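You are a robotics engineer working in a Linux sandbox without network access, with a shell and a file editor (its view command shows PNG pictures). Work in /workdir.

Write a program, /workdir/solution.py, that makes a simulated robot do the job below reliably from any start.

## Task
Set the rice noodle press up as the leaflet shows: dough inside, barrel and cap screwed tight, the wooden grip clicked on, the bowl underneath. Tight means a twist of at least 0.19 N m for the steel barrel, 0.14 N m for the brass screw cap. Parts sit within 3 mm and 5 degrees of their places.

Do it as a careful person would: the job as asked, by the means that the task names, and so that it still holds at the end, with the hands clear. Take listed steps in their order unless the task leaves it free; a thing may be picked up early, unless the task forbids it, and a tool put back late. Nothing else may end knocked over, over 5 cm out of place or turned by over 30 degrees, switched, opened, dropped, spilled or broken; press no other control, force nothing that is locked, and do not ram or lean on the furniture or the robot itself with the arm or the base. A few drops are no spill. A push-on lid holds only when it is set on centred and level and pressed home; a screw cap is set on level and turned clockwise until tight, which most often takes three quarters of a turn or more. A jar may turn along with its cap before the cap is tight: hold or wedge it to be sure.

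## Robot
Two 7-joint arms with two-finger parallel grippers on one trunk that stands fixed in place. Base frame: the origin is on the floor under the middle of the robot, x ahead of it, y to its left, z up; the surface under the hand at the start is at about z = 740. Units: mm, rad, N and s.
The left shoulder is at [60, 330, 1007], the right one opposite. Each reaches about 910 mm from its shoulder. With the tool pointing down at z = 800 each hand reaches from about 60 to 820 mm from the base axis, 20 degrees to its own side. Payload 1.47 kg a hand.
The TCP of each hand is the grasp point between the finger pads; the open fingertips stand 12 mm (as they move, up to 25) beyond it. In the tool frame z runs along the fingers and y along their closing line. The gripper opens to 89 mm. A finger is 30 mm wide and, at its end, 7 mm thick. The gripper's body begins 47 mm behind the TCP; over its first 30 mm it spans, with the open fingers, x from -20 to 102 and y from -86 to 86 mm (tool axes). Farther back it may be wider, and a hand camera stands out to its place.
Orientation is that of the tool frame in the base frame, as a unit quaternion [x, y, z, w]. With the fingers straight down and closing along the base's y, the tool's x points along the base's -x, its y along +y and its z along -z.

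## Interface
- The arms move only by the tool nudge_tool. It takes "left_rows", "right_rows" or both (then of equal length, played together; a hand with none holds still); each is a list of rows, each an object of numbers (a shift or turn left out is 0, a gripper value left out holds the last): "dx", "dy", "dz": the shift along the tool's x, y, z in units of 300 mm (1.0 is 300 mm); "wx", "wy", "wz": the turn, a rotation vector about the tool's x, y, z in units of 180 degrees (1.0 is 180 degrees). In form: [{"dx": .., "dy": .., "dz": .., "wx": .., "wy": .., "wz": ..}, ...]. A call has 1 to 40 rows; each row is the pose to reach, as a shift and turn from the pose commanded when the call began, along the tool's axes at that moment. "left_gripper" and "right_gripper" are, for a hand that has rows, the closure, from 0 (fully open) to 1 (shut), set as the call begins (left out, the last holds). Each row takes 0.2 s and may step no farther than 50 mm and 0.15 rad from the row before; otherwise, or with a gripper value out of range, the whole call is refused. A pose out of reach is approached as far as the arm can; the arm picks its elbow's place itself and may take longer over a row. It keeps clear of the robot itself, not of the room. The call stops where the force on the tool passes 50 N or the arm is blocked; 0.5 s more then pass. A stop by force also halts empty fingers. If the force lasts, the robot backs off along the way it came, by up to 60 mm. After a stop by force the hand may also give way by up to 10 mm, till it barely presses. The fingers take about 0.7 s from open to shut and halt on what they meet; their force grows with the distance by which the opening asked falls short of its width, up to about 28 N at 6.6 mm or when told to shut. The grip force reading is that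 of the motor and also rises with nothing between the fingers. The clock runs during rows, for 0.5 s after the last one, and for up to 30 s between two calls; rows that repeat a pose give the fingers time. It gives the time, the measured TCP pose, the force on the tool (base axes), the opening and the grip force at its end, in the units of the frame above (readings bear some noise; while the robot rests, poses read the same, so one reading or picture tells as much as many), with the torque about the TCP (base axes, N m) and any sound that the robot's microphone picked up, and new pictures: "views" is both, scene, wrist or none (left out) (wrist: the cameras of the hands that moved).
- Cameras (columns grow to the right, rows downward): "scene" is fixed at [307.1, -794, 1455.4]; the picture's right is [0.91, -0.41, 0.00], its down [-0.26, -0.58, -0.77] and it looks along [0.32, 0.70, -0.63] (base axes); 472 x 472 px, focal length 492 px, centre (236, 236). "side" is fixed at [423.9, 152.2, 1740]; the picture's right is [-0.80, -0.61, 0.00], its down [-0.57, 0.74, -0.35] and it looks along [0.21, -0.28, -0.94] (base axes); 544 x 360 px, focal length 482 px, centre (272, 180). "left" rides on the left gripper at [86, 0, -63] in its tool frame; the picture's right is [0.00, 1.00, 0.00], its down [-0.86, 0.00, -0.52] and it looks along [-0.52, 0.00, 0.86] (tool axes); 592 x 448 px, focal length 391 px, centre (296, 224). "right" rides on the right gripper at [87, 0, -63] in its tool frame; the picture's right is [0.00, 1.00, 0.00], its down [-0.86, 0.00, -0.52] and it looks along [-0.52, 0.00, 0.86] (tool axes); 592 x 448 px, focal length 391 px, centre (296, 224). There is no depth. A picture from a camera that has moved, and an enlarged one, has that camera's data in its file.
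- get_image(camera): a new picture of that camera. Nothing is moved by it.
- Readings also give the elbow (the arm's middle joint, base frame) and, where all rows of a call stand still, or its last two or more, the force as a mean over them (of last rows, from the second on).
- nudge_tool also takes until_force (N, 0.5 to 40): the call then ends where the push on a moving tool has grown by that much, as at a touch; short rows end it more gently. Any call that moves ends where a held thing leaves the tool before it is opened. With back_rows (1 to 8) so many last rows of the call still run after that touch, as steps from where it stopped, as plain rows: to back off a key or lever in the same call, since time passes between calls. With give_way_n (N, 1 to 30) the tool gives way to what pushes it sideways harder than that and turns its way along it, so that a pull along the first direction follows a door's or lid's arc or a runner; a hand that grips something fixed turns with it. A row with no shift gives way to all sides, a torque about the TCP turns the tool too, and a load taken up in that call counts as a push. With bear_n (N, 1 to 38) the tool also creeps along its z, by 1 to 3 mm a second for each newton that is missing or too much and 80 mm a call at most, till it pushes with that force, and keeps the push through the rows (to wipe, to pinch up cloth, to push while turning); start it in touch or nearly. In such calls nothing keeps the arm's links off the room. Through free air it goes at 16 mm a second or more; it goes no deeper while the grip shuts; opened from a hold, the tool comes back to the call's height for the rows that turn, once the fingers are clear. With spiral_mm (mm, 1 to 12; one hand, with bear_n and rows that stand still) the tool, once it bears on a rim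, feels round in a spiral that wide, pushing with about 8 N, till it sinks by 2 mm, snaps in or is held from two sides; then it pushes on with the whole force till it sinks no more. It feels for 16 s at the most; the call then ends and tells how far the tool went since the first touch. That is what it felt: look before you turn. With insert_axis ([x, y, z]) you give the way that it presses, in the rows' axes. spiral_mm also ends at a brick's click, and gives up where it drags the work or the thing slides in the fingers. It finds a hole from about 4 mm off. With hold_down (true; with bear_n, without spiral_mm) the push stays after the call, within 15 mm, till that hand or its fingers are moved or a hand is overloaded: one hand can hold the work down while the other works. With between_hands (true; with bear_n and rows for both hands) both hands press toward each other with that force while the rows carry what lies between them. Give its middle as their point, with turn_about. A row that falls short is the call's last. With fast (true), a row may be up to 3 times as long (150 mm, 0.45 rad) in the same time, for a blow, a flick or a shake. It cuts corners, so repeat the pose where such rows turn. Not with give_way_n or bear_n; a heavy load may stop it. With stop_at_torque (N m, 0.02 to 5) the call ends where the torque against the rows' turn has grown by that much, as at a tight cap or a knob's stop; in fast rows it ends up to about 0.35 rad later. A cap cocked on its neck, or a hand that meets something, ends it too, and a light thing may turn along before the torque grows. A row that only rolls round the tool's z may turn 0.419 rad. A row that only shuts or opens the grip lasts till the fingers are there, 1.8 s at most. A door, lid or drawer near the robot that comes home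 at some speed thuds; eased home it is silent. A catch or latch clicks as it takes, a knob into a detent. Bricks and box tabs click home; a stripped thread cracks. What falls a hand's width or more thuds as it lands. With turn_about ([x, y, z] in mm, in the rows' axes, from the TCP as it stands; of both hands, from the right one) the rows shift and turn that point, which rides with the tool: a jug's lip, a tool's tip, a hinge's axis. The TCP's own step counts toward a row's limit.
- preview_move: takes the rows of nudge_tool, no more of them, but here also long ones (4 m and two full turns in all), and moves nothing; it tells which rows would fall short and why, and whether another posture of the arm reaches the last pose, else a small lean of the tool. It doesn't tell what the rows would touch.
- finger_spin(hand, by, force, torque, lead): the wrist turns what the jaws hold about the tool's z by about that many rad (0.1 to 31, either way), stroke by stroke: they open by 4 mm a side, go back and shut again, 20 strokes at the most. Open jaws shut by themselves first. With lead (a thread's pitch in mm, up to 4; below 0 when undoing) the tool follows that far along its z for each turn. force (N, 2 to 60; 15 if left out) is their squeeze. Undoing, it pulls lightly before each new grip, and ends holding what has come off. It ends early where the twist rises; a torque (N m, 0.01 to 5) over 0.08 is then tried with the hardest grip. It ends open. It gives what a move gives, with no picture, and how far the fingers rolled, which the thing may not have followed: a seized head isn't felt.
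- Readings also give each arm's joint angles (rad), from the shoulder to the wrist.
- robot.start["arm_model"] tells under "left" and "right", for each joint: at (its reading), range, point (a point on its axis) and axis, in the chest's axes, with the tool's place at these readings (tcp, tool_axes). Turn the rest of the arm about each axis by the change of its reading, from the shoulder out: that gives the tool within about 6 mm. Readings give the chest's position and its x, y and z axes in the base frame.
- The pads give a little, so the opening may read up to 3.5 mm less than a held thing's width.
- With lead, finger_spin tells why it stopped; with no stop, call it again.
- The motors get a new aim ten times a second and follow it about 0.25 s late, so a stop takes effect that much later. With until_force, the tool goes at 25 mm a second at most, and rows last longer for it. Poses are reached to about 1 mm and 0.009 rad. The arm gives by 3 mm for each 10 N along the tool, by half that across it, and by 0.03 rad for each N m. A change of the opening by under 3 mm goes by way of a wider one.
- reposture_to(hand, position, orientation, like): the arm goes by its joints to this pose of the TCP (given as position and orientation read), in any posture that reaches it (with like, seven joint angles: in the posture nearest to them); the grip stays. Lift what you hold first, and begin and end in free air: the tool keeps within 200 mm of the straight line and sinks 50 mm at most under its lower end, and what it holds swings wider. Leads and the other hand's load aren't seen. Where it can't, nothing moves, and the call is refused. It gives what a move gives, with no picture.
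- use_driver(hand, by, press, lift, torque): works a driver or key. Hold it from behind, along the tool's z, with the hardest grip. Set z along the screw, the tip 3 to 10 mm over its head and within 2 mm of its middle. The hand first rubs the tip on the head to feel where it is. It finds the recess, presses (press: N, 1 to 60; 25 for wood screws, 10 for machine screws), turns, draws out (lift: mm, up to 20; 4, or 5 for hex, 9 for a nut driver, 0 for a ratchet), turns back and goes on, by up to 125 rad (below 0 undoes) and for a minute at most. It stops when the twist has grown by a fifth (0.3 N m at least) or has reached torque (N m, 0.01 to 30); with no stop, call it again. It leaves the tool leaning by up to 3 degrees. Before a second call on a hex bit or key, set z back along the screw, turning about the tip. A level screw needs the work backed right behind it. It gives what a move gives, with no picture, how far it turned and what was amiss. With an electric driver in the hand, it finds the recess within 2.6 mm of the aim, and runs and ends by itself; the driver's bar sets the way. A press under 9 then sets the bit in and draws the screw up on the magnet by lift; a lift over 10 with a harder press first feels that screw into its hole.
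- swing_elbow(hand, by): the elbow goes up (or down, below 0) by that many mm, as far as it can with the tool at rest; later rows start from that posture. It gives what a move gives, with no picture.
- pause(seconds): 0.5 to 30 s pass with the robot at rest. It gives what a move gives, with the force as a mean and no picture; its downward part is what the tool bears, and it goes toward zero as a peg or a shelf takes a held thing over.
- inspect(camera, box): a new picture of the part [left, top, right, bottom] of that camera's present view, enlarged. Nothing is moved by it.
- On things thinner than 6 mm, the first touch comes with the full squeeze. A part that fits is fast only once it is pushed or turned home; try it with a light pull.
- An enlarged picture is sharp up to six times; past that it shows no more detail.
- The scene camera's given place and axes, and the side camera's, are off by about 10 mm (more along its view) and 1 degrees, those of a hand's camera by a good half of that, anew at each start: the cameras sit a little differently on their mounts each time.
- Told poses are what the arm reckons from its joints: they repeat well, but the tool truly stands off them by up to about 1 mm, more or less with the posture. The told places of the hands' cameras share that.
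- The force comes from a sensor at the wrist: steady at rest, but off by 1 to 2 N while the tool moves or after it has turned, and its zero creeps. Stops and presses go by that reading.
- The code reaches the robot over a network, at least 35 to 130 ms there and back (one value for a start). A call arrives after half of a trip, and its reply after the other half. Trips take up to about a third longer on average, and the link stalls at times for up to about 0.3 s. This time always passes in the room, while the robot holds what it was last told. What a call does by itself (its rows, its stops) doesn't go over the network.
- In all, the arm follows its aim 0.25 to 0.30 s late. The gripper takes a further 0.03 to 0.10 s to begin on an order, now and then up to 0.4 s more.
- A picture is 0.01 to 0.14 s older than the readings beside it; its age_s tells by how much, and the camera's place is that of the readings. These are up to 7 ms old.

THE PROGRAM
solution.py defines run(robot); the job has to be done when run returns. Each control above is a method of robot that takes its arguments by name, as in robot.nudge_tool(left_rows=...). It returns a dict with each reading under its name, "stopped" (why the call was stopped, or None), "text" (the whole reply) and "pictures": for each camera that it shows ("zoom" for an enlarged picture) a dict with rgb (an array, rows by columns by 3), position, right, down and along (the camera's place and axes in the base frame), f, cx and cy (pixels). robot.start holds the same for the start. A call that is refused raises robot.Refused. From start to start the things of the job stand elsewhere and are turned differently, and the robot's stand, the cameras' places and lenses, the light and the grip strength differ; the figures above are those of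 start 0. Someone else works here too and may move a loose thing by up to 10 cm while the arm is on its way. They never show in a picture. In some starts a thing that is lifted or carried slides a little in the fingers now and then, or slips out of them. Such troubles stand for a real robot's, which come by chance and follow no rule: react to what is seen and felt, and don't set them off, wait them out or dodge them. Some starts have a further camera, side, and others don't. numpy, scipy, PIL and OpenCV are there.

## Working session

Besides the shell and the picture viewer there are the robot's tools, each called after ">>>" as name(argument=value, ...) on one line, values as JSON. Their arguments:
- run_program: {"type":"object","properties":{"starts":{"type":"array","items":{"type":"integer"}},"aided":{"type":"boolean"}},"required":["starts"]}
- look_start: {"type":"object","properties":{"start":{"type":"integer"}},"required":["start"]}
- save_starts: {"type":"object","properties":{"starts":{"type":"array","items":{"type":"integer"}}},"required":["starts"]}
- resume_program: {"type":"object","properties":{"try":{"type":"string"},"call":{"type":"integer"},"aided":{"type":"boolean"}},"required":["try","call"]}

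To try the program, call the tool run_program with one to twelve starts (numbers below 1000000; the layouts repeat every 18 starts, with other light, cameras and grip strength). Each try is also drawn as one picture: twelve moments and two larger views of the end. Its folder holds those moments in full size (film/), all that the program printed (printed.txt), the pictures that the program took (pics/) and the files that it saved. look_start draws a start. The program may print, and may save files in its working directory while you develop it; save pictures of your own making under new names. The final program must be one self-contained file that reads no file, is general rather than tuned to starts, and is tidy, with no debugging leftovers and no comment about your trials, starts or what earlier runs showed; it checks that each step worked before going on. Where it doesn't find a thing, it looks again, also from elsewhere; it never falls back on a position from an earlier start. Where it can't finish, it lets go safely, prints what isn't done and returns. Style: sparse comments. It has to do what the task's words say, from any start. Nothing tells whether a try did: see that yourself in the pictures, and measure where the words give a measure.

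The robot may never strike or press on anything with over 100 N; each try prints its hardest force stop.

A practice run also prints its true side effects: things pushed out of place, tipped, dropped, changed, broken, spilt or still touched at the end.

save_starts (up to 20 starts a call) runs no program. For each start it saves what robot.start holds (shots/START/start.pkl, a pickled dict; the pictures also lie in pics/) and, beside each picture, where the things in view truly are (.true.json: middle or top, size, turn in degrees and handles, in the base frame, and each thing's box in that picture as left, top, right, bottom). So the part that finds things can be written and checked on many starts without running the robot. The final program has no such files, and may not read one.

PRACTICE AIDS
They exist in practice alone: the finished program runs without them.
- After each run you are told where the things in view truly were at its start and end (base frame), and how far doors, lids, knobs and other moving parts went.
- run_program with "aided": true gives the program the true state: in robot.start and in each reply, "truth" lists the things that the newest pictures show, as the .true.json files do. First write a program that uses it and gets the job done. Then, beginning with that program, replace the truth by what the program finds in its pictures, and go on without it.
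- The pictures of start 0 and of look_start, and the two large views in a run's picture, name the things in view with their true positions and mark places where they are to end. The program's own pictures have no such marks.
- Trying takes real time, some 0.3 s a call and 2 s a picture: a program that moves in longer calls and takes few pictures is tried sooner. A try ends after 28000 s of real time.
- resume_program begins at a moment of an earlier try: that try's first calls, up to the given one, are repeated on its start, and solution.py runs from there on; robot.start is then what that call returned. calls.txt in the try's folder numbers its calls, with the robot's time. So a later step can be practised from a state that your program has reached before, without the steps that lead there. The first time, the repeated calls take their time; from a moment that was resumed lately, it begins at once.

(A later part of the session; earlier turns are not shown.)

```bash
cd /workdir; cat dev/p5_room.py
```

```text
@dataclass
class Fitting:
    """How a part is held, and the heights of its underside at the press.

    Held from above, the fingertips are at the height tips over its underside. Held aslant, the pads
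    are at its waist; the second waist is for fingers that come from its underside.
    """
    width: float
    tips: float
    waists: tuple
    entry: float
    seat: float
    rim: float = 0.0
    twist: float = 0.0
    lying: float = math.pi / 2


FITTINGS = {
    'disc': Fitting(42, 5.5, (10.5,), entry=COLLAR_TOP, seat=BRIDGE_TOP, rim=COLLAR_TOP),
    'barrel': Fitting(50, 62, (60, 38), entry=BRIDGE_TOP + 16, seat=BRIDGE_TOP + 7, twist=0.40, lying=1.62),
    'dough': Fitting(36, 28, (26,), entry=BRIDGE_TOP + 96, seat=BRIDGE_TOP + 16, rim=BRIDGE_TOP + 96),
    'plunger': Fitting(12, 50, (30,), entry=BRIDGE_TOP + 96, seat=BRIDGE_TOP + 61, lying=1.78),
    'cap': Fitting(58, 4, (11, 9), entry=BRIDGE_TOP + 146, seat=BRIDGE_TOP + 90, twist=0.30),
    'grip': Fitting(48, 17, (23, 24), entry=BRIDGE_TOP + 146, seat=BRIDGE_TOP + 134),
}
PITCH, THREAD = 3.0, 6.0
FINE_TILTS = (0.0, 0.08, 0.16, 0.24, 0.32, 0.4)
WIDE_TILTS = (0.0, 0.12, 0.18) + tuple(way * t for way in (1, -1) for t in np.arange(0.24, 3.15, 0.12))
YAWS = np.linspace(-math.pi, math.pi, 36, endpoint=False)


@dataclass
class Hold:
    """The tool's pose in the frame of the part that it holds."""
    name: str
    p: np.ndarray
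    R: np.ndarray
    width: float
    opening: float
    risk: float = 0.0

    def pose(self, thing, yaw):
        frame = thing.frame @ turn_z(yaw)
        return thing.foot + frame @ self.p, frame @ self.R

    def thing(self, p, R):
        frame = R @ self.R.T
        return Thing(self.name, p - frame @ self.p, frame[:, 2])

    def as_seen(self, thing, p, R):
        frame = R @ self.R.T
        frame = turn(swing(frame[:, 2], thing.axis)) @ frame
        return replace(self, p=frame.T @ (p - thing.foot), R=frame.T @ R)


def holds(name, tilts, spare=15):
    """Ways to hold the part, with the fingers tilted by so much against its axis."""
    if name == 'bowl':
        for side, tilt, flare in itertools.product((1, -1), tilts, (0.14, 0.5)):
            R = turn([0, flare, 0]) @ attitude(side * math.pi / 2, tilt)
            if abs(tilt) < 0.55:
                yield Hold(name, [50 - 14 * flare, 0, 29] - R[:, 2] * fingertip(6), R, 6, 15 + spare, 4 * flare)
        return
    fitting = FITTINGS[name]
    for tilt in tilts:
        R, waists = attitude(0, tilt), fitting.waists[int(abs(tilt) > 1.95):]
        if abs(tilt) < 0.45:
            places = [(UP * max(fitting.tips, 2 + 15 * math.sin(abs(tilt))), 0)]
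        else:
            corner = np.clip(1.3 * math.sin(2 * tilt), -1, 1) * R[:, 0]
            places = [(UP * waist + inset * R[:, 2] + (15 - inset) * corner, risk)
                      for waist in waists[:1] for inset, risk in ((11, 0.5), (6, 1.5))]
        for tips, risk in places:
            yield Hold(name, tips - R[:, 2] * fingertip(fitting.width), R, fitting.width, fitting.width + spare, risk)


@functools.lru_cache(None)
def hand_shape(opening, width):
    """Points in the tool's frame, each with a radius, that cover the hand."""
    gap, tip = opening / 2, max(fingertip(opening), fingertip(width))
    knuckle = np.array([55 + 0.37 * opening, -36 - 0.33 * opening])
    link = np.linspace([gap + 16, tip - 42], knuckle, 4)
    finger = [(16, y, z) for y in (gap, gap + 7) for z in (tip, tip - 13, tip - 26, tip - 40)]
    finger += [(9, gap + 14, tip - 10), (9, gap + 14, tip - 26)] + [(8, y, z) for y, z in link]
    points = [(x * share, y * side, z, 0) for x, y, z in finger for share in (-1, 0, 1) for side in (1, -1)]
    for z, back, front, half in ((-46, -17, 27, 42), (-54, -21, 30, 52), (-72, -24, 32, 53), (-90, -27, 34, 53),
                                 (-110, -30, 36, 52), (-130, -34, 37, 50), (-150, -37, 38, 46)):
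        rim = np.r_[lattice((back, front), np.linspace(4 - half, half - 4, 7)),
                    lattice(np.linspace(back + 4, front - 4, 3), (-half, half))]
        points += [(x, y, z, 0) for x, y in rim]
    for x, z, half in ((-43, -82, 18), (-56, -82, 18), (-56, -101, 18), (-56, -120, 18), (55, -103, 5),
                       (74, -77, 15), (87, -70, 15), (99, -65, 15), (111, -86, 15)):
        points += [(x, y, z, 0) for y in (-half, 0, half)]
    return np.array(points + [(0, 0, z, 48) for z in (-195, -220, -247)])


class Room:
    """What stands on the table, as upright blocks to keep the arms clear of."""

    def __init__(self):
        self.stand = None
        self.leaflet = None
        self.things = {}
        self.failed = []

    def blocks(self, without=(), tower=COLLAR_TOP):
        """Rows of x, y, yaw, half length, half width, rounding, top and underside."""
        rows = [(0,) * 8]
        if self.stand is not None:
            rows += [(*self.stand, *BRIDGE, 0, BRIDGE_TOP, BRIDGE_UNDER), (*self.stand, 0, 0, 30, tower, BRIDGE_UNDER)]
            for x, y, *size in ((0, 77, 34, 7, 0, BRIDGE_TOP), (0, 86, 54, 17, 0, TABLE + 9),
                                (44, 88, 0, 0, 8, TABLE + 14), (-44, 88, 0, 0, 8, TABLE + 14)):
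                rows += [(*at[:2], self.stand[2], *size, 0) for at in from_stand(self.stand, lattice([x], [y, -y], [0]))]
        if self.leaflet is not None:
            a, b = self.leaflet
            yaw = math.atan2(b[0] - a[0], a[1] - b[1]) + math.pi
            for depth in np.arange(0, 135, 9):
                middle = (a + b) / 2 + heading(yaw)[:2] * (depth + 200) / 2
                rows.append((*middle, yaw, (200 - depth) / 2, norm(b - a) / 2, 0, TABLE + 2 * (depth + 9), 0))
        for name, t in self.things.items():
            if name not in without:
                rounding = t.shape.radius * abs(t.axis[2])
                rows.append((*t.middle[:2], math.atan2(t.axis[1], t.axis[0]), t.shape.height / 2 * math.sin(t.lean),
                             t.shape.radius - rounding, rounding, t.top, t.bottom))
        return np.array(rows, float)

    def outlines(self, without, view, skin):
        """Outlines of the known things that have that skin."""
        known = [t for name, t in self.things.items() if name != without]
        known.append(Thing('collar', np.r_[self.stand[:2], BRIDGE_TOP], UP))
        found = [t.outline(view) for t in known if skin in t.shape.skins]
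        if self.leaflet is not None:
            edge = np.c_[self.leaflet, [TABLE, TABLE]]
            found.append(np.r_[edge - [4, 0, 0], edge + [135, 0, 270]])
        return found

    @staticmethod
    def gaps(spheres, blocks):
        """How far each sphere is beside, above and below each block."""
        dx, dy = spheres[:, :1] - blocks[:, 0], spheres[:, 1:2] - blocks[:, 1]
        c, s = np.cos(blocks[:, 2]), np.sin(blocks[:, 2])
        beside = np.hypot(np.maximum(abs(dx * c + dy * s) - blocks[:, 3], 0),
                          np.maximum(abs(dy * c - dx * s) - blocks[:, 4], 0))
        z, radius = spheres[:, 2:3], spheres[:, 3:]
        return beside - blocks[:, 5] - radius, z - radius - blocks[:, 6], blocks[:, 7] - z - radius

    @staticmethod
    def body(arm, p, R, opening, width, hold=None):
        hand = hand_shape(round(opening), round(width))
        wrist = arm.wrist(p, R)
        forearm = wrist + unit(arm.shoulder + 200 * UP - wrist) * np.arange(0, 200, 45)[:, None]
        spheres = [np.c_[p + hand[:, :3] @ R.T, hand[:, 3]], np.c_[forearm, np.full(len(forearm), 56)]]
        if hold:
            t = hold.thing(p, R)
            ring = np.r_[heading(YAWS[::3]) * t.shape.radius, [[0, 0, 0]]] @ t.frame.T
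            spheres += [np.c_[t.at(h) + ring, np.zeros(len(ring))] for h in (0, t.shape.height)]
        return np.concatenate(spheres)

    def clearance(self, body, blocks, underneath=False):
        if (body[:, 2] - body[:, 3]).min() < TABLE + 1:
            return 0.0
        return np.max(self.gaps(body, blocks)[:3 if underneath else 2], 0).min()

    def strain(self, arm, p, R, hold, blocks, underneath=False):
        """How awkward or cramped a pose is; infinite if it will not do."""
        effort = arm.effort(p, R)
        if effort == math.inf:
            return effort
        clear = self.clearance(self.body(arm, p, R, hold.opening, hold.width), blocks, underneath)
        if clear < 2:
            return math.inf
        again = sum(a is arm and norm(p - q) < 12 and np.trace(R.T @ S) > 2.9 for a, q, S in self.failed)
        return effort + (max(14 - clear, 0) / 5) ** 2 + 10 * again

    def way_out(self, thing, R):
        """The level shift that takes the thing from under the bridge."""
        across = heading(self.stand[2])
        x, y, _ = turn_z(-self.stand[2]) @ (thing.middle - [*self.stand[:2], 0])
        side = -np.sign(R[:, 2] @ across) if abs(R[:, 2] @ across) > 0.6 else np.sign(x)
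        overlap = BRIDGE[0] + 3 + thing.extent(-np.sign(x) * across) - abs(x)
        if overlap < 0 or abs(y) > BRIDGE[1] or thing.bottom > BRIDGE_UNDER - 30:
            return np.zeros(3)
        return side * across * (BRIDGE[0] + 6 + thing.extent(-side * across) - side * x)

    def best_yaw(self, arm, hold, thing, blocks):
        options = [(math.inf, 0.0)]
        frame = thing.frame
        for yaw in YAWS + math.atan2(thing.axis[1], thing.axis[0]):
            if -(frame @ turn_z(yaw) @ hold.R)[2, 2] > math.cos(MOST_LEAN):
                p, R = hold.pose(thing, yaw)
                out = self.way_out(thing, R) if arm.effort(p, R) < math.inf else None
                if out is not None:
                    inside = self.strain(arm, p, R, hold, blocks, True) if out.any() else 0
                    options.append((inside + self.strain(arm, p + out, R, hold, blocks), yaw))
        return min(options)

    def route(self, arm, p, R, opening, margin=18.0):
        """Poses that rise, pass over everything on the way, and come straight down at the goal.

        With a load the way may bend, if that keeps it lower.
        """
        attitude_at, turned = arm.blend(p, R)
        way = (p - arm.p) * [1, 1, 0]
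        shares = np.linspace(0, 1, 2 + int(max(norm(way) / 20, turned / 0.1)))[:, None]
        attitudes = [attitude_at(s) for s in shares[:, 0]]
        blocks = self.blocks([arm.hold.name] if arm.hold else [])
        floor = TABLE + (25 if arm.hold else 110)
        options = []
        for bend in (0, 0.15, -0.15, 0.3, -0.3) if arm.hold else (0,):
            points = arm.p + shares * (p - arm.p) + bend * np.sin(math.pi * shares) * np.cross(UP, way)
            for _ in range(2):
                for point, attitude_there in zip(points, attitudes):
                    body = self.body(arm, *arm.within_reach(point, attitude_there), opening, opening, arm.hold)
                    beside, above, _ = self.gaps(body, blocks)
                    point[2] += max(np.max(margin - above[beside < margin], initial=0), floor - body[:, 2].min())
                z = maximum_filter1d(points[:, 2], 3)
                points[:, 2] = np.minimum(np.maximum.accumulate(z), np.maximum.accumulate(z[::-1])[::-1])
            if not bend or all(arm.effort(*pose) < math.inf for pose in zip(points, attitudes)):
                options.append((points[:, 2].mean() + 40 * abs(bend), bend, points))
        return list(zip(min(options)[2], attitudes)) + [(p, R)]

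    def free_spots(self, thing, arm):
        """Places on the table with room all round, within easy reach of the arm."""
        size = max(thing.shape.radius, thing.shape.height / 2 * (not thing.standing))
        spots = lattice(np.arange(440, 700, 20), np.arange(-440, 441, 20), [TABLE], [size])
        beside = self.gaps(spots, self.blocks([thing.name]))[0].min(1)
        reach = np.linalg.norm((spots[:, :3] - arm.shoulder)[:, :2], axis=1)
        cost = np.maximum(75 - beside, 0) * 8 + np.linalg.norm(spots[:, :3] - thing.foot, axis=1)
        chosen = []
        for k in np.argsort(cost):
            if 380 < reach[k] < 620 and beside[k] > 25 and all(norm(spots[k, :3] - c) > 70 for c in chosen):
                chosen.append(spots[k, :3])
        return chosen[:6]
```

```bash
cd /workdir; cat dev/p6_job.py; cat dev/build.sh; cat dev/debug.py; cat dev/rv.py dev/show.py
```

```text
ORDER = ('disc', 'barrel', 'dough', 'plunger', 'cap', 'grip', 'bowl')
TABLE_AREA = (330, -600), (1000, 600)
SURE = 0.5
EASY_POSTURE = [-0.5, -0.8, 0.0, 2.3, 0.0, 1.3, 0.0]


class Job:
    def __init__(self, robot):
        self.robot = robot
        self.arms = [Arm(robot, side) for side in ('left', 'right')]
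        self.room = Room()
        self.things = self.room.things
        self.fitted = []
        self.working = None

    # Moving

    def travel(self, arm, p, R, opening=None, again=True):
        if self.working not in (None, arm):
            self.park(self.working)
        self.working = arm
        stopped = arm.through(self.room.route(arm, p, R, max(arm.opening, opening or 0)), width=opening, rest=1)
        if stopped not in (None, FELL_SHORT):
            raise Trouble(f'the {arm.side} arm was stopped on its way')
        if not arm.is_at(*arm.within_reach(p, R)):
            if not again:
                raise Trouble(f'the {arm.side} arm does not reach')
            self.park(arm)
            self.travel(arm, p, R, opening, again=False)

    def park(self, arm):
        """Takes the hand out of the way, and lets the arm back into an easy posture."""
        p, R = np.array([340, 480.0 * arm.sign, 1060]), attitude(0.45 * arm.sign, 0.2)
        arm.through(self.room.route(arm, p, R, arm.opening), rest=1)
        if arm.twisted():
            try:
                arm.note(self.robot.reposture_to(hand=arm.side, position=p.tolist(), like=EASY_POSTURE,
                                                 orientation=Rotation.from_matrix(R).as_quat().tolist()))
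            except self.robot.Refused:
                pass
            arm.p, arm.R = arm.measured()
        if self.working is arm:
            self.working = None

    def near_arm(self, point):
        return min(self.arms, key=lambda arm: norm(point - arm.shoulder))

    def look_down(self, arm, point, distance, roll=0.0, lean=CAMERA_PITCH):
        """A picture of the point from about that lean and roll of the tool."""
        blocks, options = self.room.blocks(), []
        for extra, more, farther in itertools.product(np.arange(0, 0.9, 0.1), (0, 0.5, -0.5, 1, -1), (0, 60)):
            R = attitude(arm.azimuth(point), lean + extra, roll + more)
            p = arm.aim(point, distance + farther, R)
            clear = np.maximum(*self.room.gaps(self.room.body(arm, p, R, OPEN, OPEN), blocks)).min()
            cost = max(arm.stretch(p, R) - 615, 0) + 10 * max(20 - clear, 0) + 2 * extra + 3 * abs(more) + farther / 30
            options.append((cost, len(options), p, R))
        self.travel(arm, *min(options)[2:], OPEN)
        return arm.look()

    # Finding

    def sweep(self, spots):
        views, R = [], attitude(0, CAMERA_PITCH)
        for arm in self.arms:
            for x, y in spots:
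                self.travel(arm, arm.aim(np.array([x, y * arm.sign, TABLE]), 480, R), R, OPEN)
                views.append(arm.look())
        return views

    def survey(self):
        for arm in self.arms:
            self.park(arm)
        views = self.sweep([(660, 340), (660, 110)])
        for arm in self.arms:
            middles = [v.logs[100:260, 100:500].reshape(-1, 3) for v in views if v.arm is arm]
            arm.table_colour = np.median(np.concatenate(middles), 0)
        spots = lattice(np.arange(400, 900, 5), np.arange(-500, 500, 5))
        place, score = find_stand(views, spots)
        if score < 1.5:
            views += self.sweep([(520, 220), (740, 220)])
            place, score = find_stand(views, spots)
        if score < 1.3:
            raise Trouble('the stand is not in sight')
        self.room.stand, self.room.leaflet = place, find_leaflet(views)
        collar = np.r_[place[:2], COLLAR_TOP]
        for arm in self.arms[::-1]:
            close = [self.look_down(arm, collar, 220, roll, lean=0) for roll in (-1.7, -0.6, 0.6, 1.7)]
            arm.stand, support = fit_stand(close + [v for v in views if v.arm is arm], place, (24, 12, 6, 3, 1.5), True)
            if support < 40:
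                raise Trouble(f'the {arm.side} camera could not measure the stand')
        self.room.stand, self.room.leaflet = self.near_arm(collar).stand, find_leaflet(views)
        for more in ([], [(520, 220), (760, 220)], [(620, 470), (760, 30)]):
            if set(ORDER) - set(self.things):
                views += self.sweep(more)
                for name in ('plate', 'bowl', 'cap', 'disc', 'grip', 'barrel', 'plunger', 'dough'):
                    if name not in self.things:
                        self.recognise(views, name, *TABLE_AREA)

    def recognise(self, views, name, low, high):
        """Finds the part in the pictures within those bounds and notes it; returns it, or None."""
        others = self.room.blocks([name, 'plate'])
        spots = [s for s in sightings(views, name, low, high)
                 if self.room.gaps(np.r_[s, 0][None], others)[0].min() > 4]
        found = [fit(views, Thing(name, s, UP), sliding(10), 4) for s in spots]
        if name == 'dough':
            found += [fit(views, Thing(name, s + 18 * UP - 22 * heading(a), heading(a)), sliding(10) + turns(0.4 * UP), 3)
                      for s in spots[:2] for a in np.arange(4) * math.pi / 4]
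            free = sliding(6) + shifts(6 * UP) + turns([0.3, 0, 0], [0, 0.3, 0])
            found = [self.at_rest(fit(views, t, free, 4)) for t in sorted(found, key=lambda t: -t.score)[:2]]
        best = max(found, key=lambda t: t.score, default=None)
        if best is None or best.score < SURE:
            return None
        self.things[name] = best
        return best

    def at_rest(self, thing):
        """Rounds a nearly upright or nearly lying pose to the one that the table allows."""
        plate = self.things.get('plate')
        level = plate.top if plate and norm((thing.middle - plate.foot)[:2]) < plate.shape.radius else TABLE
        if thing.lean < 0.09:
            return replace(thing, foot=np.r_[thing.middle[:2], level], axis=UP)
        if abs(thing.axis[2]) < 0.09:
            axis = unit(thing.axis * [1, 1, 0])
            middle = np.r_[thing.middle[:2], level + thing.shape.radius]
            return replace(thing, foot=middle - axis * thing.shape.height / 2, axis=axis)
        return thing

    def search(self, name, around=None):
        """Looks for a part afresh: near where it was, then all over the table."""
        self.things.pop(name, None)
        for _ in range(2):
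            if around is not None:
                arm, point = self.near_arm(around), np.r_[around[:2], TABLE]
                views = [self.look_down(arm, point, 300, roll, lean) for roll, lean in ((0.7, 0.3), (-0.7, 0.3), (0, CAMERA_PITCH))]
                if self.recognise(views, name, point - 160, point + 160):
                    return
            found = self.recognise(self.sweep([(540, 340), (740, 340), (740, 90), (540, 90)]), name, *TABLE_AREA)
            if not found:
                break
            around = self.things.pop(name).middle
        raise Trouble(f'the {name} is not in sight')

    # Handling

    def plan(self, thing, goals, tilts, tower=COLLAR_TOP):
        """The easiest arm, hold and yaw that take the thing to one of the goals, or None."""
        here = self.room.blocks([thing.name], tower)
        there = self.room.blocks([thing.name] + (self.fitted if goals[0].foot[2] > BRIDGE_TOP else []))
        plans = []
        for arm, hold in itertools.product(self.arms, holds(thing, tilts)):
            picking, yaw = self.room.best_yaw(arm, hold, thing, here)
            for rank, goal in enumerate(goals if picking < math.inf else []):
                cost = picking + 2 * self.room.best_yaw(arm, hold, goal, there)[0] + 0.3 * rank
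                if cost < math.inf:
                    plans.append((cost, len(plans), arm, hold, yaw, goal))
        return min(plans)[2:] if plans else None

    def pick(self, arm, hold, yaw):
        """Takes up a part; returns False, with the part found anew, if it is no longer where it was."""
        name = hold.name
        thing = self.things[name]
        if arm.twisted():
            self.park(arm)
        p, R = hold.pose(thing, yaw)
        rise = UP * (thing.top + 30 - (p + 20 * R[:, 2])[2])
        self.travel(arm, p + rise, R, hold.opening)
        seen = fit([arm.look(thing.middle, thing.shape.radius + 50)], thing, sliding(10))
        if seen.score < SURE or norm(seen.foot - thing.foot) > 7:
            self.search(name, thing.middle)
            return False
        p, R = hold.pose(seen, yaw)
        arm.line(p + rise, R)
        if arm.feel(p + 4 * UP, R, force=6, step=5):
            arm.line(p + rise, R)
            self.search(name, thing.middle)
            return False
        arm.settle(p, R)
        thing = fit([arm.look()], seen, sliding(3))
        if abs(arm.grip(0) - hold.width) > 5:
            arm.grip(hold.opening)
            arm.line(p + rise, R)
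            self.search(name, thing.middle)
            return False
        p, R = arm.measured()
        if name != 'bowl':
            thing.foot = thing.foot - R[:, 1] * ((thing.middle - p) @ R[:, 1])
        arm.hold = hold.as_seen(thing, p, R)
        return True

    def regauge(self, arm):
        """Sees how the part sits in the fingers now."""
        thing, (p, R) = arm.carried(), arm.measured()
        if abs(arm.opening - arm.hold.width) > 5:
            raise Trouble(f'the {thing.name} has left the fingers')
        seen = fit([arm.look()], thing, shifts(6 * R[:, 0], 6 * R[:, 2]) + turns(0.15 * R[:, 1]), stiffness=0.04)
        if seen.score > 0.3 and (norm(seen.foot - thing.foot) > 2 or angle(seen.axis, thing.axis) > 0.06):
            arm.hold = arm.hold.as_seen(seen, p, R)
        return arm.carried()

    def bring(self, arm, goal, blocks):
        """Carries the held part to just there; returns the yaw of the hold."""
        cost, yaw = self.room.best_yaw(arm, arm.hold, goal, blocks)
        if cost == math.inf:
            raise Trouble(f'the {goal.name} cannot be brought there as it is held')
        self.travel(arm, *arm.hold.pose(goal, yaw))
        return yaw

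    def let_go(self, arm):
        thing = arm.carried()
        self.things[thing.name] = thing
        arm.grip(arm.hold.opening)
        arm.hold = None

    def set_down(self, arm, goal):
        yaw = self.bring(arm, replace(goal, foot=goal.foot + 20 * UP), self.room.blocks([goal.name]))
        if goal.name != 'bowl':
            self.regauge(arm)
        p, R = arm.hold.pose(goal, yaw)
        arm.line(p + 15 * UP, R)
        arm.feel(p - 6 * UP, R, force=3)
        self.let_go(arm)
        thing = self.things[goal.name] = replace(goal, foot=np.r_[self.things[goal.name].foot[:2], TABLE])
        arm.line(arm.p + UP * (thing.top + 30 - (arm.p + 20 * arm.R[:, 2])[2]), step=15)
        seen = fit([arm.look()], thing, sliding(10))
        if seen.score < SURE:
            self.search(goal.name, thing.middle)
        else:
            self.things[goal.name] = seen

    def above_press(self, name, arm):
        return Thing(name, np.r_[arm.stand[:2], FITTINGS[name].entry + 16], UP)

    def shift_aside(self, name):
        """Stands the part upright at a place from which it can be taken to the press."""
        thing = self.things[name]
        spots = self.room.free_spots(thing, self.near_arm(np.r_[self.room.stand[:2], TABLE]))
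        plan = spots and self.plan(thing, spots, WIDE_TILTS)
        if not plan:
            raise Trouble(f'no hand can get at the {name}')
        if self.pick(*plan[:3]):
            self.set_down(plan[0], plan[3])

    def clear_the_way(self, name):
        """Fetches the part now if the growing press would put it out of reach."""
        goal = [self.above_press(name, self.arms[0])]
        for _ in range(3):
            thing = self.things.get(name)
            if not thing or thing.lean > 0.8 or self.plan(thing, goal, FINE_TILTS, FITTINGS[name].entry):
                return
            self.shift_aside(name)

    # The press

    def fit_part(self, name):
        if name not in self.things:
            self.search(name)
        if name == 'dough':
            self.search(name, self.things[name].middle)
        for _ in range(6):
            plan = self.plan(self.things[name], [self.above_press(name, self.arms[0])], FINE_TILTS)
            if not plan:
                self.shift_aside(name)
            elif self.pick(*plan[:3]):
                arm = plan[0]
                self.insert(arm)
                self.let_go(arm)
                self.fitted.append(name)
                self.things[name] = Thing(name, np.r_[arm.stand[:2], FITTINGS[name].seat], UP)
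                if FITTINGS[name].twist:
                    self.screw(name, arm)
                self.confirm(name)
                return
        raise Trouble(f'the {name} could not be picked up')

    def insert(self, arm):
        name = arm.hold.name
        fitting, goal = FITTINGS[name], self.above_press(name, arm)
        yaw = self.bring(arm, goal, self.room.blocks([name] + self.fitted))
        for attempt in range(3):
            self.regauge(arm)
            p, R = arm.hold.pose(goal, yaw)
            arm.settle(p, R)
            lowest_tip = (p + fingertip(fitting.width) * R[:, 2])[2] - 12 * abs(R[2, 0])
            drop = min(goal.foot[2] - fitting.seat + 3, lowest_tip - fitting.rim - 1)
            arm.feel(p - drop * UP, R)
            if arm.carried().foot[2] > max(fitting.seat, goal.foot[2] - drop) + 2.5:
                arm.play([(arm.p, arm.R)] * 2, bear_n=9, spiral_mm=4, insert_axis=(-UP @ arm.R).tolist())
            if name == 'grip':
                arm.feel(arm.p - 3 * UP, force=8, step=1)
            if self.regauge(arm).foot[2] < max(fitting.seat, goal.foot[2] - drop) + 2.5:
                return
            arm.line(p, R, step=8)
        raise Trouble(f'the {name} does not go on')

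    def screw(self, name, last):
        fitting, thing = FITTINGS[name], self.things[name]
        arm = min(self.arms, key=lambda a: norm(thing.foot - a.shoulder) - 10 * (a is last))
        thing = Thing(name, np.r_[arm.stand[:2], fitting.seat], UP)
        hold = next(holds(thing, [0.0]))
        p, R = hold.pose(thing, arm.azimuth(thing.foot))
        if arm is last:
            p, R = hold.pose(thing, arm.split(arm.R, 0)[3])
        else:
            self.travel(arm, p + UP * (max(t.top for t in self.things.values()) + 40 - p[2]), R, hold.opening)
            arm.feel(p + 3 * UP, R, force=6, step=5)
        arm.settle(p, R)
        reply = arm.note(self.robot.finger_spin(hand=arm.side, by=18, force=22, torque=fitting.twist, lead=PITCH))
        arm.p, arm.R = arm.measured()
        arm.grip(hold.opening)
        self.things[name] = replace(thing, foot=thing.foot - THREAD * UP)
        return reply

    def confirm(self, name):
        arm, thing = self.working, self.things[name]
        tips = (arm.p + 20 * arm.R[:, 2])[2]
        arm.line(arm.p + UP * (max(self.things[n].top for n in self.fitted) + 20 - tips), step=15)
        thing = replace(thing, foot=np.r_[arm.stand[:2], thing.foot[2]])
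        seen = fit([arm.look(thing.at(thing.shape.height), 70)], thing, shifts(8 * UP))
        return seen

    def place_bowl(self, name):
        if 'bowl' not in self.things:
            self.search('bowl')
        stand = self.room.stand
        lane = Thing('bowl', from_stand(stand, np.array([-130, 0, TABLE])), UP)
        for _ in range(6):
            off = turn_z(-stand[2]) @ (self.things['bowl'].foot - lane.foot)
            if abs(off[1]) < 12 and -40 < off[0] < 135:
                return self.slide_bowl()
            plan = self.plan(self.things['bowl'], [lane], WIDE_TILTS[:7])
            if not plan:
                self.shift_aside('bowl')
            elif self.pick(*plan[:3]):
                self.set_down(plan[0], lane)
        raise Trouble('the bowl could not be brought to the stand')

    def slide_bowl(self):
        """Pushes the bowl under the bridge between two fingertips, in ever shorter strokes."""
        arm = self.near_arm(np.r_[self.room.stand[:2], TABLE])
        target, R = np.r_[arm.stand[:2], TABLE], attitude(arm.stand[2], 0.8)
        ahead = heading(arm.stand[2])

        def pushing(centre):
            return centre - 39 * ahead + 32 * UP - fingertip(56) * R[:, 2] - 15 * R[:, 0]

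        bowl = self.things['bowl']
        self.travel(arm, pushing(bowl.foot - 30 * ahead) + 60 * UP, R, 56)
        arm.line(pushing(bowl.foot - 30 * ahead), step=12)
        lag = 0 * ahead
        for short in (60, 12, 3, 0, 0):
            aim = target - short * ahead
            arm.line(pushing(aim + lag - 4 * ahead), step=5, until_force=12)
            arm.settle(pushing(aim + lag), R)
            arm.line(pushing(aim - 30 * ahead), step=10)
            bowl = self.things['bowl'] = fit([arm.look()], replace(bowl, foot=aim), sliding(8))
            if norm(bowl.foot - target) < 1.2:
                break
            if short < 60:
                lag = lag + np.clip(aim - bowl.foot, -3, 3)
        arm.line(pushing(target - 110 * ahead), step=15)
        bowl = self.things['bowl'] = fit([arm.look()], bowl, sliding(4))
        self.fitted.append('bowl')

    def persist(self, step, name):
        """Tries a step a few times, getting the part back in order after each mishap."""
        for tries_left in range(3, -1, -1):
            try:
                return step(name)
            except Trouble:
                if not tries_left:
                    raise
                self.recover()

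    def recover(self):
        arm = self.working
        if arm and arm.hold:
            thing = arm.carried()
            arm.grip(0)
            if abs(arm.opening - arm.hold.width) < 5:
                self.set_down(arm, self.room.free_spots(thing, arm)[0])
            else:
                arm.hold = None
                self.search(thing.name, thing.middle)


def run(robot):
    job = Job(robot)
    try:
        job.survey()
        for name in ORDER[2:-1]:
            job.persist(job.clear_the_way, name)
        for name in ORDER[:-1]:
            job.persist(job.fit_part, name)
        job.persist(job.place_bowl, 'bowl')
    except Trouble as trouble:
        print('Not done:', trouble)
    if job.working:
        job.park(job.working)
#!/bin/bash
cd /workdir
python3 - "$@" <<'P'
import glob,sys
s='\n\n\n'.join(open(f).read().strip('\n') for f in sorted(glob.glob('dev/p[0-9]_*.py')))+'\n'
if 'final' not in sys.argv: s+=open('dev/debug.py').read()
open('solution.py','w').write(s);compile(s,'solution.py','exec');print(len(s.split('\n')),'lines')
P


# ---- development only ----
import pickle, time as _time, traceback as _tb
_LOG=open('log.txt','w'); _REC=dict(views=[],fits=[],calls=[]); _ST=dict(n=0,t=0,truth={},depth=0)
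np.set_printoptions(suppress=True,linewidth=170,precision=2)
def _log(*a): print('%4d %6.1f'%(_ST['n'],_ST['t']),'  '*_ST['depth'],*a,file=_LOG,flush=True)
def _short(n): return {'bowl':'bowl','dough':'dough'}.get(n.split()[-1],n.split()[-1])
class _Robot:
    def __init__(s,r): s.r=r;s.start=r.start;s.Refused=r.Refused;s.seen(r.start)
    def seen(s,rep):
        for t in rep.get('truth') or []:
            k=_short(t['name']);_ST['truth'][k]=dict(t,n=_ST['n'])
    def __getattr__(s,name):
        f=getattr(s.r,name)
        def call(**k):
            try: rep=f(**k)
            except s.Refused as e: _log('REFUSED',name,e);raise
            _ST['n']+=1;_ST['t']=rep.get('t',_ST['t']);s.seen(rep)
            _REC['calls'].append((_ST['n'],name,{a:b for a,b in k.items() if 'rows' not in a},rep.get('text','')))
            if name=='finger_spin': _log('spin',[l for l in rep['text'].split('\n') if any(w in l for w in('stop','rolled','strokes','heard'))])
            elif name=='reposture_to': _log('reposture',rep[k['hand']+'_joint angles'],rep.get('stopped'))
            elif 'spiral_mm' in k: _log('spiral',[l for l in rep['text'].split('\n') if not l.startswith(('left_','right_','chest','t:','truth')) and 'allow' not in l])
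            elif name=='nudge_tool' and (rep.get('stopped') or rep.get('heard')):
                h='left' if 'left_rows' in k else 'right'
                _log('stop:',(rep.get('stopped') or '').replace('the force on the tool changed by as much as was asked','touch').split(';')[0].replace('stopped in ',''),rep.get('heard') or '',rep[h+'_position'],rep[h+'_ft_force'],rep[h+'_opening'])
            return rep
        return call
_vinit=View.__init__
def _vi(s,pic,arm):
    _vinit(s,pic,arm);s.id=len(_REC['views'])
    _REC['views'].append(dict(n=_ST['n'],side=arm.side,pic={k:v for k,v in pic.items() if k!='rgb'},tool=s.tool,opening=s.opening,q=arm.read('joint angles'),
        truth={k:t for k,t in _ST['truth'].items() if t['n']==_ST['n']},obj=arm))
View.__init__=_vi
_fit=fit
def fit(views,thing,twists,*a,**k):
    out=_fit(views,thing,twists,*a,**k);who=_tb.extract_stack(limit=3);who=who[-2].name if who[-2].name[0]!='<' else who[-3].name
    t=_REC['views'][views[-1].id]['truth'].get(thing.name)
    _REC['fits'].append(dict(who=who,views=[v.id for v in views],name=thing.name,start=(thing.foot,thing.axis),twists=np.array(twists),a=a,k=k,out=(out.foot,out.axis,out.score),truth=t,n=_ST['n']))
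    if who!='recognise':
        _log('fit',who,thing.name,'s=%.2f'%out.score,'foot',out.foot.round(1),'d',(out.foot-thing.foot).round(1),'da %.3f lean %.1f'%(angle(out.axis,thing.axis),out.lean*57.3),
             ('| err %s prior %s tilt %s'%((out.middle-t['centre']).round(1),(thing.middle-t['centre']).round(1),t['tilt'])) if t else '')
    return out
def _fmt(x):
    if isinstance(x,Arm): return x.side[0].upper()
    if isinstance(x,Hold): return 'hold(%s %.2f)'%(x.name,math.asin(max(-1,min(1,x.R[2,0]))))
    if isinstance(x,Thing): return '%s%s^%.0f s%.2f'%(x.name,x.foot.round(1),x.lean*57.3,x.score)
    if isinstance(x,(list,tuple)): return '['+','.join(_fmt(y) for y in x[:4])+']'
    if isinstance(x,np.ndarray): return str(x.round(1)) if x.ndim==1 else 'R'
    if isinstance(x,float): return '%.2f'%x
    if isinstance(x,(View,dict)): return '.'
    return str(x)
def _wrap(name):
    f=getattr(Job,name)
    def g(s,*a,**k):
        _log('>',name,*map(_fmt,a));_ST['depth']+=1
        try: r=f(s,*a,**k)
        except Trouble as e: _ST['depth']-=1;_log('!',name,e);raise
        _ST['depth']-=1
        if r is not None: _log('<',name,_fmt(r))
        if name=='survey':
            for x in s.arms: _log(x.side,x.stand,x.mount)
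        return r
    setattr(Job,name,g)
for _n in [n for n in vars(Job) if n[0]!='_' and callable(getattr(Job,n)) and n not in('travel','near_arm','at_rest','above_press','look_down','persist','bring','sweep','regauge')]: _wrap(_n)
_run=run
def run(robot):
    try: _run(_Robot(robot))
    except Exception: _log(_tb.format_exc());print(_tb.format_exc()[-400:])
    for r in _REC['views']:
        a=r.pop('obj');r.update(mount=a.mount,table=a.table_colour,stand=a.stand)
    pickle.dump(_REC,open('rec.pkl','wb'));print('t',round(_ST['t']),'calls',_ST['n'])
"""offline access to a run's record"""
exec(open('/workdir/dev/offline.py').read().replace('__file__',"'/workdir/dev/offline.py'"))
from PIL import Image
class Run:
        s.path=path;s.rec=pickle.load(open(path+'/rec.pkl','rb'));s.cache={};s.fits=s.rec['fits']
        s.files=sorted(f for f in glob.glob(path+'/pics/*.png') if not os.path.basename(f).startswith('000') and not f.endswith(('scene.png','side.png')))
    def view(s,i):
        if i not in s.cache:
            r=s.rec['views'][i];a=FakeArm(r['side']);a.pose=r['tool'];a.opening=r['opening'];a.mount=r['mount'];a.table_colour=r['table'];a.stand=r['stand']
            s.cache[i]=View(dict(r['pic'],rgb=np.array(Image.open(s.files[i]).convert('RGB'))),a);s.cache[i].truth=r['truth']
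        return s.cache[i]
    def start(s,f): return Thing(f['name'],*f['start'])
    def out(s,f): return Thing(f['name'],*f['out'])
def overlay(v,things,crop=None,size=400,text=''):
    t=things[0];c=v.project(t.middle);half=crop or v.scale(t.middle)*(max(t.shape.radius,t.shape.height/2.4)+16)
    k=size/2/half;M=np.array([[k,0,size/2-k*c[0]],[0,k,size/2-k*c[1]]])
    im=cv2.warpAffine((255*(v.rgb/255)**.7).astype(np.uint8),M,(size,size),flags=cv2.INTER_CUBIC)
    for t,col in zip(things,((0,255,0),(255,0,255),(0,200,255))):
        P=t.shape.contour((v.eye-t.foot)@t.frame)[0]@t.frame.T+t.foot;P=P[v.sees(P)]
        for u in (v.project(P)-c)*k+size/2: cv2.circle(im,(int(u[0]*16),int(u[1]*16)),16,col,-1,cv2.LINE_AA,4)
    cv2.putText(im,text,(3,14),0,.45,(255,255,0),1,cv2.LINE_AA);return im
def sheet(ims,cols=4,name='view/a.png'):
    ims=list(ims)
    while len(ims)%cols: ims.append(ims[0]*0)
    cv2.imwrite(name,np.vstack([np.hstack(ims[i:i+cols]) for i in range(0,len(ims),cols)])[...,::-1])
exec(open('/workdir/dev/rv.py').read())
# usage: show.py run [who,..|all] [name,..|all] [from n] [to n]
A=sys.argv[1:]+['all','all','0','9999'][len(sys.argv)-2:]
ims=[]
for path in sorted(glob.glob('runs/'+A[0])):
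  r=Run(path)
  for f in r.fits:
    if (f['who']!='recognise' if A[1]=='all' else f['who'] in A[1].split(',')) and (A[2]=='all' or f['name'] in A[2].split(',')) and int(A[3])<=f['n']<=int(A[4]):
        ims.append(overlay(r.view(f['views'][-1]),[r.out(f),r.start(f)],size=int(os.environ.get('S',380)),text='%s %d %s %.2f'%(path.split('_')[1][5:],f['n'],f['who'],f['out'][2])))
sheet(ims[:int(os.environ.get('N',25))],int(os.environ.get('C',5)))
```

View /workdir/start0/pics/000_scene.png

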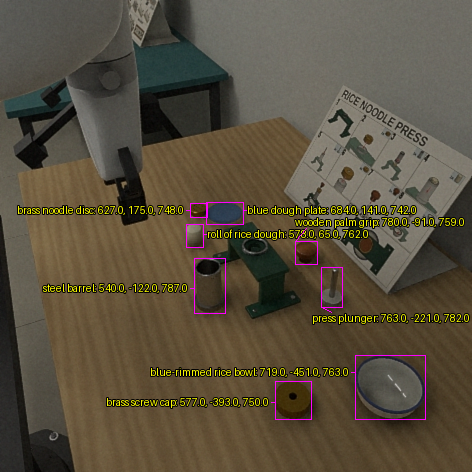

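```bash
cd /workdir; ls runs | tail -40; cat dev/offline.py; cat dev/t_drop.py; cat dev/e_drop.py; cat /tmp/t3.py /tmp/t4.py; ls runs/018_start*/ | head -30
```

```text
012_start6
012_start7
012_start8
013_start10
013_start11
013_start12
013_start13
013_start14
013_start15
013_start16
013_start17
013_start9
014_start0
015_start0
016_start0
016_start1
016_start2
016_start3
016_start4
016_start5
017_start10
017_start11
017_start2
017_start5
017_start6
017_start7
017_start8
017_start9
018_start13
018_start16
018_start17
018_start6
019_start0
019_start1
019_start11
019_start12
019_start14
019_start4
019_start7
019_start9
import pickle,glob,sys,os,time
_here=os.path.dirname(os.path.abspath(__file__))
for _f in sorted(glob.glob(_here+'/p[0-9]_*.py')): exec(compile(open(_f).read(),_f,'exec'))
np.set_printoptions(suppress=True,linewidth=170,precision=3)
class FakeArm:
    def __init__(s,side): s.side=side;s.mount=np.zeros(6);s.table_colour=None;s.stand=None
    def measured(s): return s.pose
def load(path):
    D=pickle.load(open(path,'rb'));arms={h:FakeArm(h) for h in('left','right')};V=[]
    for s in D['shots']:
        a=arms[s['side']];a.pose=s['pose'];a.opening=s['opening'];v=View(s['pic'],a);v.tag=s['tag'];v.rec=s;V.append(v)
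    for a in arms.values():
        sv=[v.logs[100:260,100:500].reshape(-1,3) for v in V if v.arm is a and v.tag=='survey']
        if sv: a.table_colour=np.median(np.concatenate(sv),0)
    return D,arms,V
def surveys(): return sorted(glob.glob('runs/01[23]_start*/shots.pkl'),key=lambda p:int(p.split('start')[1].split('/')[0]))
exec(open('/workdir/dev/rv.py').read())
from multiprocessing import Pool
def samples(names):
    for name in names:
        for path in sorted(glob.glob('runs/019_start*')):
            r=Run(path)
            for d in r.rec['drops']:
                if d['name']==name: yield path,d
def others(r,d,vs):
    out=[]
    for k,(f,a) in d['others'].items():
        t=Thing(k,f,a);tr=vs[1].truth.get(k)
        if tr is None or (norm(t.middle-tr['centre'])<5 and tr['tilt']<5): out.append(t)
    return out
def one(x):
    path,d=x;r=Run(path);name=d['name'];vs=[r.view(i) for i in d['views']];c=np.array(d['truth']['centre']);t0=time.time()
    P=patches(vs,name,c-150,c+150,others(r,d,vs));t1=time.time()
    A=[any_pose(vs,name,p) for p in P[:int(os.environ.get('W',1))]]
    A=[a for a in A if a];k=int(np.argmax([a[0].merit for a in A]));t=A[k][0]
    return ('%-7s %2s rank %d err %s tilt %3.0f/%3d s %.2f m %.0f t %.1f'%(name,path.split('start')[1],k,(t.middle-c).round(1),t.lean*57.3,d['truth']['tilt'],t.score,t.merit,time.time()-t1)
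        +''.join(' (%.0f m%.0f)'%(w.lean*57.3,w.merit) for w in A[k][1:])+''.join(' | s%.2f m%.0f d%.0f'%(a[0].score,a[0].merit,norm(a[0].middle-c)) for j,a in enumerate(A) if j!=k),
            overlay(vs[int(os.environ.get('V',0))],[t],size=260,text=path.split('start')[1]),(path,d,t.foot,t.axis))
if __name__=='__main__':
    cv2.setNumThreads(1)
    with Pool(2) as p: R=p.map(one,list(samples(sys.argv[1:])),1)
    for l,_,_ in R: print(l)
    sheet([r[1] for r in R],7);pickle.dump([r[2] for r in R],open('/tmp/drop_fits.pkl','wb'))

def _drops(robot):
    job=Job(robot);job.survey();rng=np.random.default_rng(int(abs(robot.start['left_position'][0])*100))
    _REC['drops']=[];_REC['stand']=job.room.stand;_REC['leaflet']=job.room.leaflet
    for name in rng.permutation(ORDER):
        try:
            th=job.things.get(name)
            if th is None: continue
            goal=Thing(name,np.r_[job.room.stand[:2],FITTINGS[name].entry+16 if name!='bowl' else 870],UP)
            plan=job.plan(th,[goal],FINE_TILTS) or job.plan(th,job.room.free_spots(th,job.near_arm(th.foot)),WIDE_TILTS)
            if not plan or not job.pick(*plan[:3]): continue
            arm=plan[0];mode=rng.random()
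            if mode<0.45 or name=='bowl':
                d=th.foot-goal.foot;d[2]=0
                at=goal.foot+unit(d)*min(norm(d),rng.uniform(5,90));at[2]=max(860,min(goal.foot[2],930))
                job.bring(arm,replace(goal,foot=at),job.room.blocks([name]))
            else:
                spot=job.room.free_spots(th,arm)[0]
                job.bring(arm,replace(spot,foot=spot.foot+UP*100),job.room.blocks([name]))
                a=arm.azimuth(arm.p);arm.line(arm.p,turn(np.cross(heading(a),UP)*rng.uniform(0.6,1.3))@arm.R)
            arm.play([(arm.p,arm.R)]*4,OPEN);arm.hold=None;job.things.pop(name)
            job.park(arm);robot.pause(seconds=2);robot.get_image(camera='scene')
            t=_ST['truth'][name]
            if t['n']!=_ST['n']: _log('unseen');t=dict(t,centre=[*job.room.stand[:2],780])
            c=np.array(t['centre']);_log('DROP',name,'%.2f'%mode,c,t['tilt'])
            if c[2]<700: continue
            job.things[name]=Thing(name,np.r_[c[:2],c[2]-25],UP)
            arm=job.near_arm(c);pt=c+np.r_[rng.normal(0,15,2),0]
            vs=[job.look_down(arm,pt,280,roll,lean) for roll,lean in((1.5,0.1),(0,0.1),(-1.5,0.1),(0,0.9))]
            _REC['drops'].append(dict(name=name,views=[v.id for v in vs],others={k:(x.foot,x.axis) for k,x in job.things.items() if k!=name},truth=_ST['truth'][name]))
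        except Trouble as e:
            _log('trouble',e)
            if job.working: job.working.hold=None
_run=_drops
exec(open('dev/offline.py').read().replace('__file__',"'dev/offline.py'"))
CAL=pickle.load(open('dev/cal.pkl','rb'))
for path in surveys():
    D,arms,V=load(path);t0=time.time()
    for a in arms.values(): a.mount,a.stand=CAL[path,a.side]
    vs=[v for v in V if v.tag=='survey'];out=[];L=find_leaflet(vs);taken=[(a.stand[:2],50)]
    for k in ('plate','bowl','cap','disc','grip','barrel','plunger','dough'):
        t=D['truth'].get(k)
        S=[s for s in sightings(vs,k,(350,-600),(1000,600)) if all(norm(s[:2]-c)>r for c,r in taken)]
        F=[fit(vs,Thing(k,s,UP),sliding(10),3) for s in S]
        if k=='dough':
            F+=[fit(vs,Thing(k,s+UP*18-heading(b)*22,heading(b)),sliding(10)+turns(UP*.4),3) for s in S[:2] for b in np.arange(4)*math.pi/4]
            F=[fit(vs,f,sliding(6)+shifts(UP*6)+turns([.3,0,0],[0,.3,0]),4) for f in sorted(F,key=lambda t:-t.score)[:2]]
        F.sort(key=lambda t:-t.score)
        if k!='plate': taken.append((F[0].foot[:2],F[0].shape.radius+8))
        e=norm(F[0].middle[:2]-t['centre'][:2]) if t else -1
        sec=[f.score for f in F if norm(f.middle-F[0].middle)>25]
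        if k=='plate': out.append(str(F[0].foot[:2].round()-a.stand[:2].round()))
        if k in('barrel','plunger','dough'): out.append('%s %.1f %.2f/%.2f'%(k[:3],e,F[0].score,max(sec+[0])))
        if k=='dough': out.append('lean %.0f/%d dz %.1f'%(F[0].lean*57.3,t['tilt'],F[0].middle[2]-t['centre'][2]))
    print(path.split('start')[1][:2],' | '.join(out),L[0],L[1],round(norm(L[0]-L[1])),round(time.time()-t0,1))
exec(open('dev/offline.py').read().replace('__file__',"'dev/offline.py'"))
CAL=pickle.load(open('dev/cal.pkl','rb'))
class Rb: start=pickle.load(open('shots/0/start.pkl','rb'))
for path in surveys():
    D,arms,V=load(path);t0=time.time();J=Job(Rb)
    for a in J.arms: a.mount,a.stand=CAL[path,a.side];arms[a.side].mount=a.mount;arms[a.side].stand=a.stand
    vs=[v for v in V if v.tag=='survey'];J.room.stand=a.stand;J.room.leaflet=find_leaflet(vs)
    for k in ('plate','bowl','cap','disc','grip','barrel','plunger','dough'): J.recognise(vs,k,*TABLE_AREA)
    out=[]
    for k in ORDER:
        t=J.things.get(k)
        if not t: out.append(k+' MISSING');continue
        if k=='bowl': P=J.plan(t,[Thing('bowl',from_stand(a.stand,np.array([-130,0,TABLE])),UP)],WIDE_TILTS[:5],997)
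        else: P=J.plan(t,[J.above_press(k,a)],FINE_TILTS,FITTINGS[k].entry)
        m=''
        if not P: m='*';P=J.plan(t,J.room.free_spots(t,J.near_arm(np.r_[a.stand[:2],TABLE])),WIDE_TILTS)
        out.append('%s%s %s'%(m,k[:3],'NONE' if not P else '%s %.2f %.1f'%(P[0].side[0],math.asin(P[1].R[2,0]),P[2])))
        del J.things[k]
    print(path.split('start')[1][:2],' | '.join(out),round(time.time()-t0,1))
runs/018_start13/:
calls.txt
film
film.png
log.txt
pics
printed.txt
rec.pkl
solution.py

runs/018_start16/:
calls.txt
film
film.png
log.txt
pics
printed.txt
rec.pkl
solution.py

runs/018_start17/:
calls.txt
film
film.png
log.txt
pics
printed.txt
rec.pkl
solution.py
```

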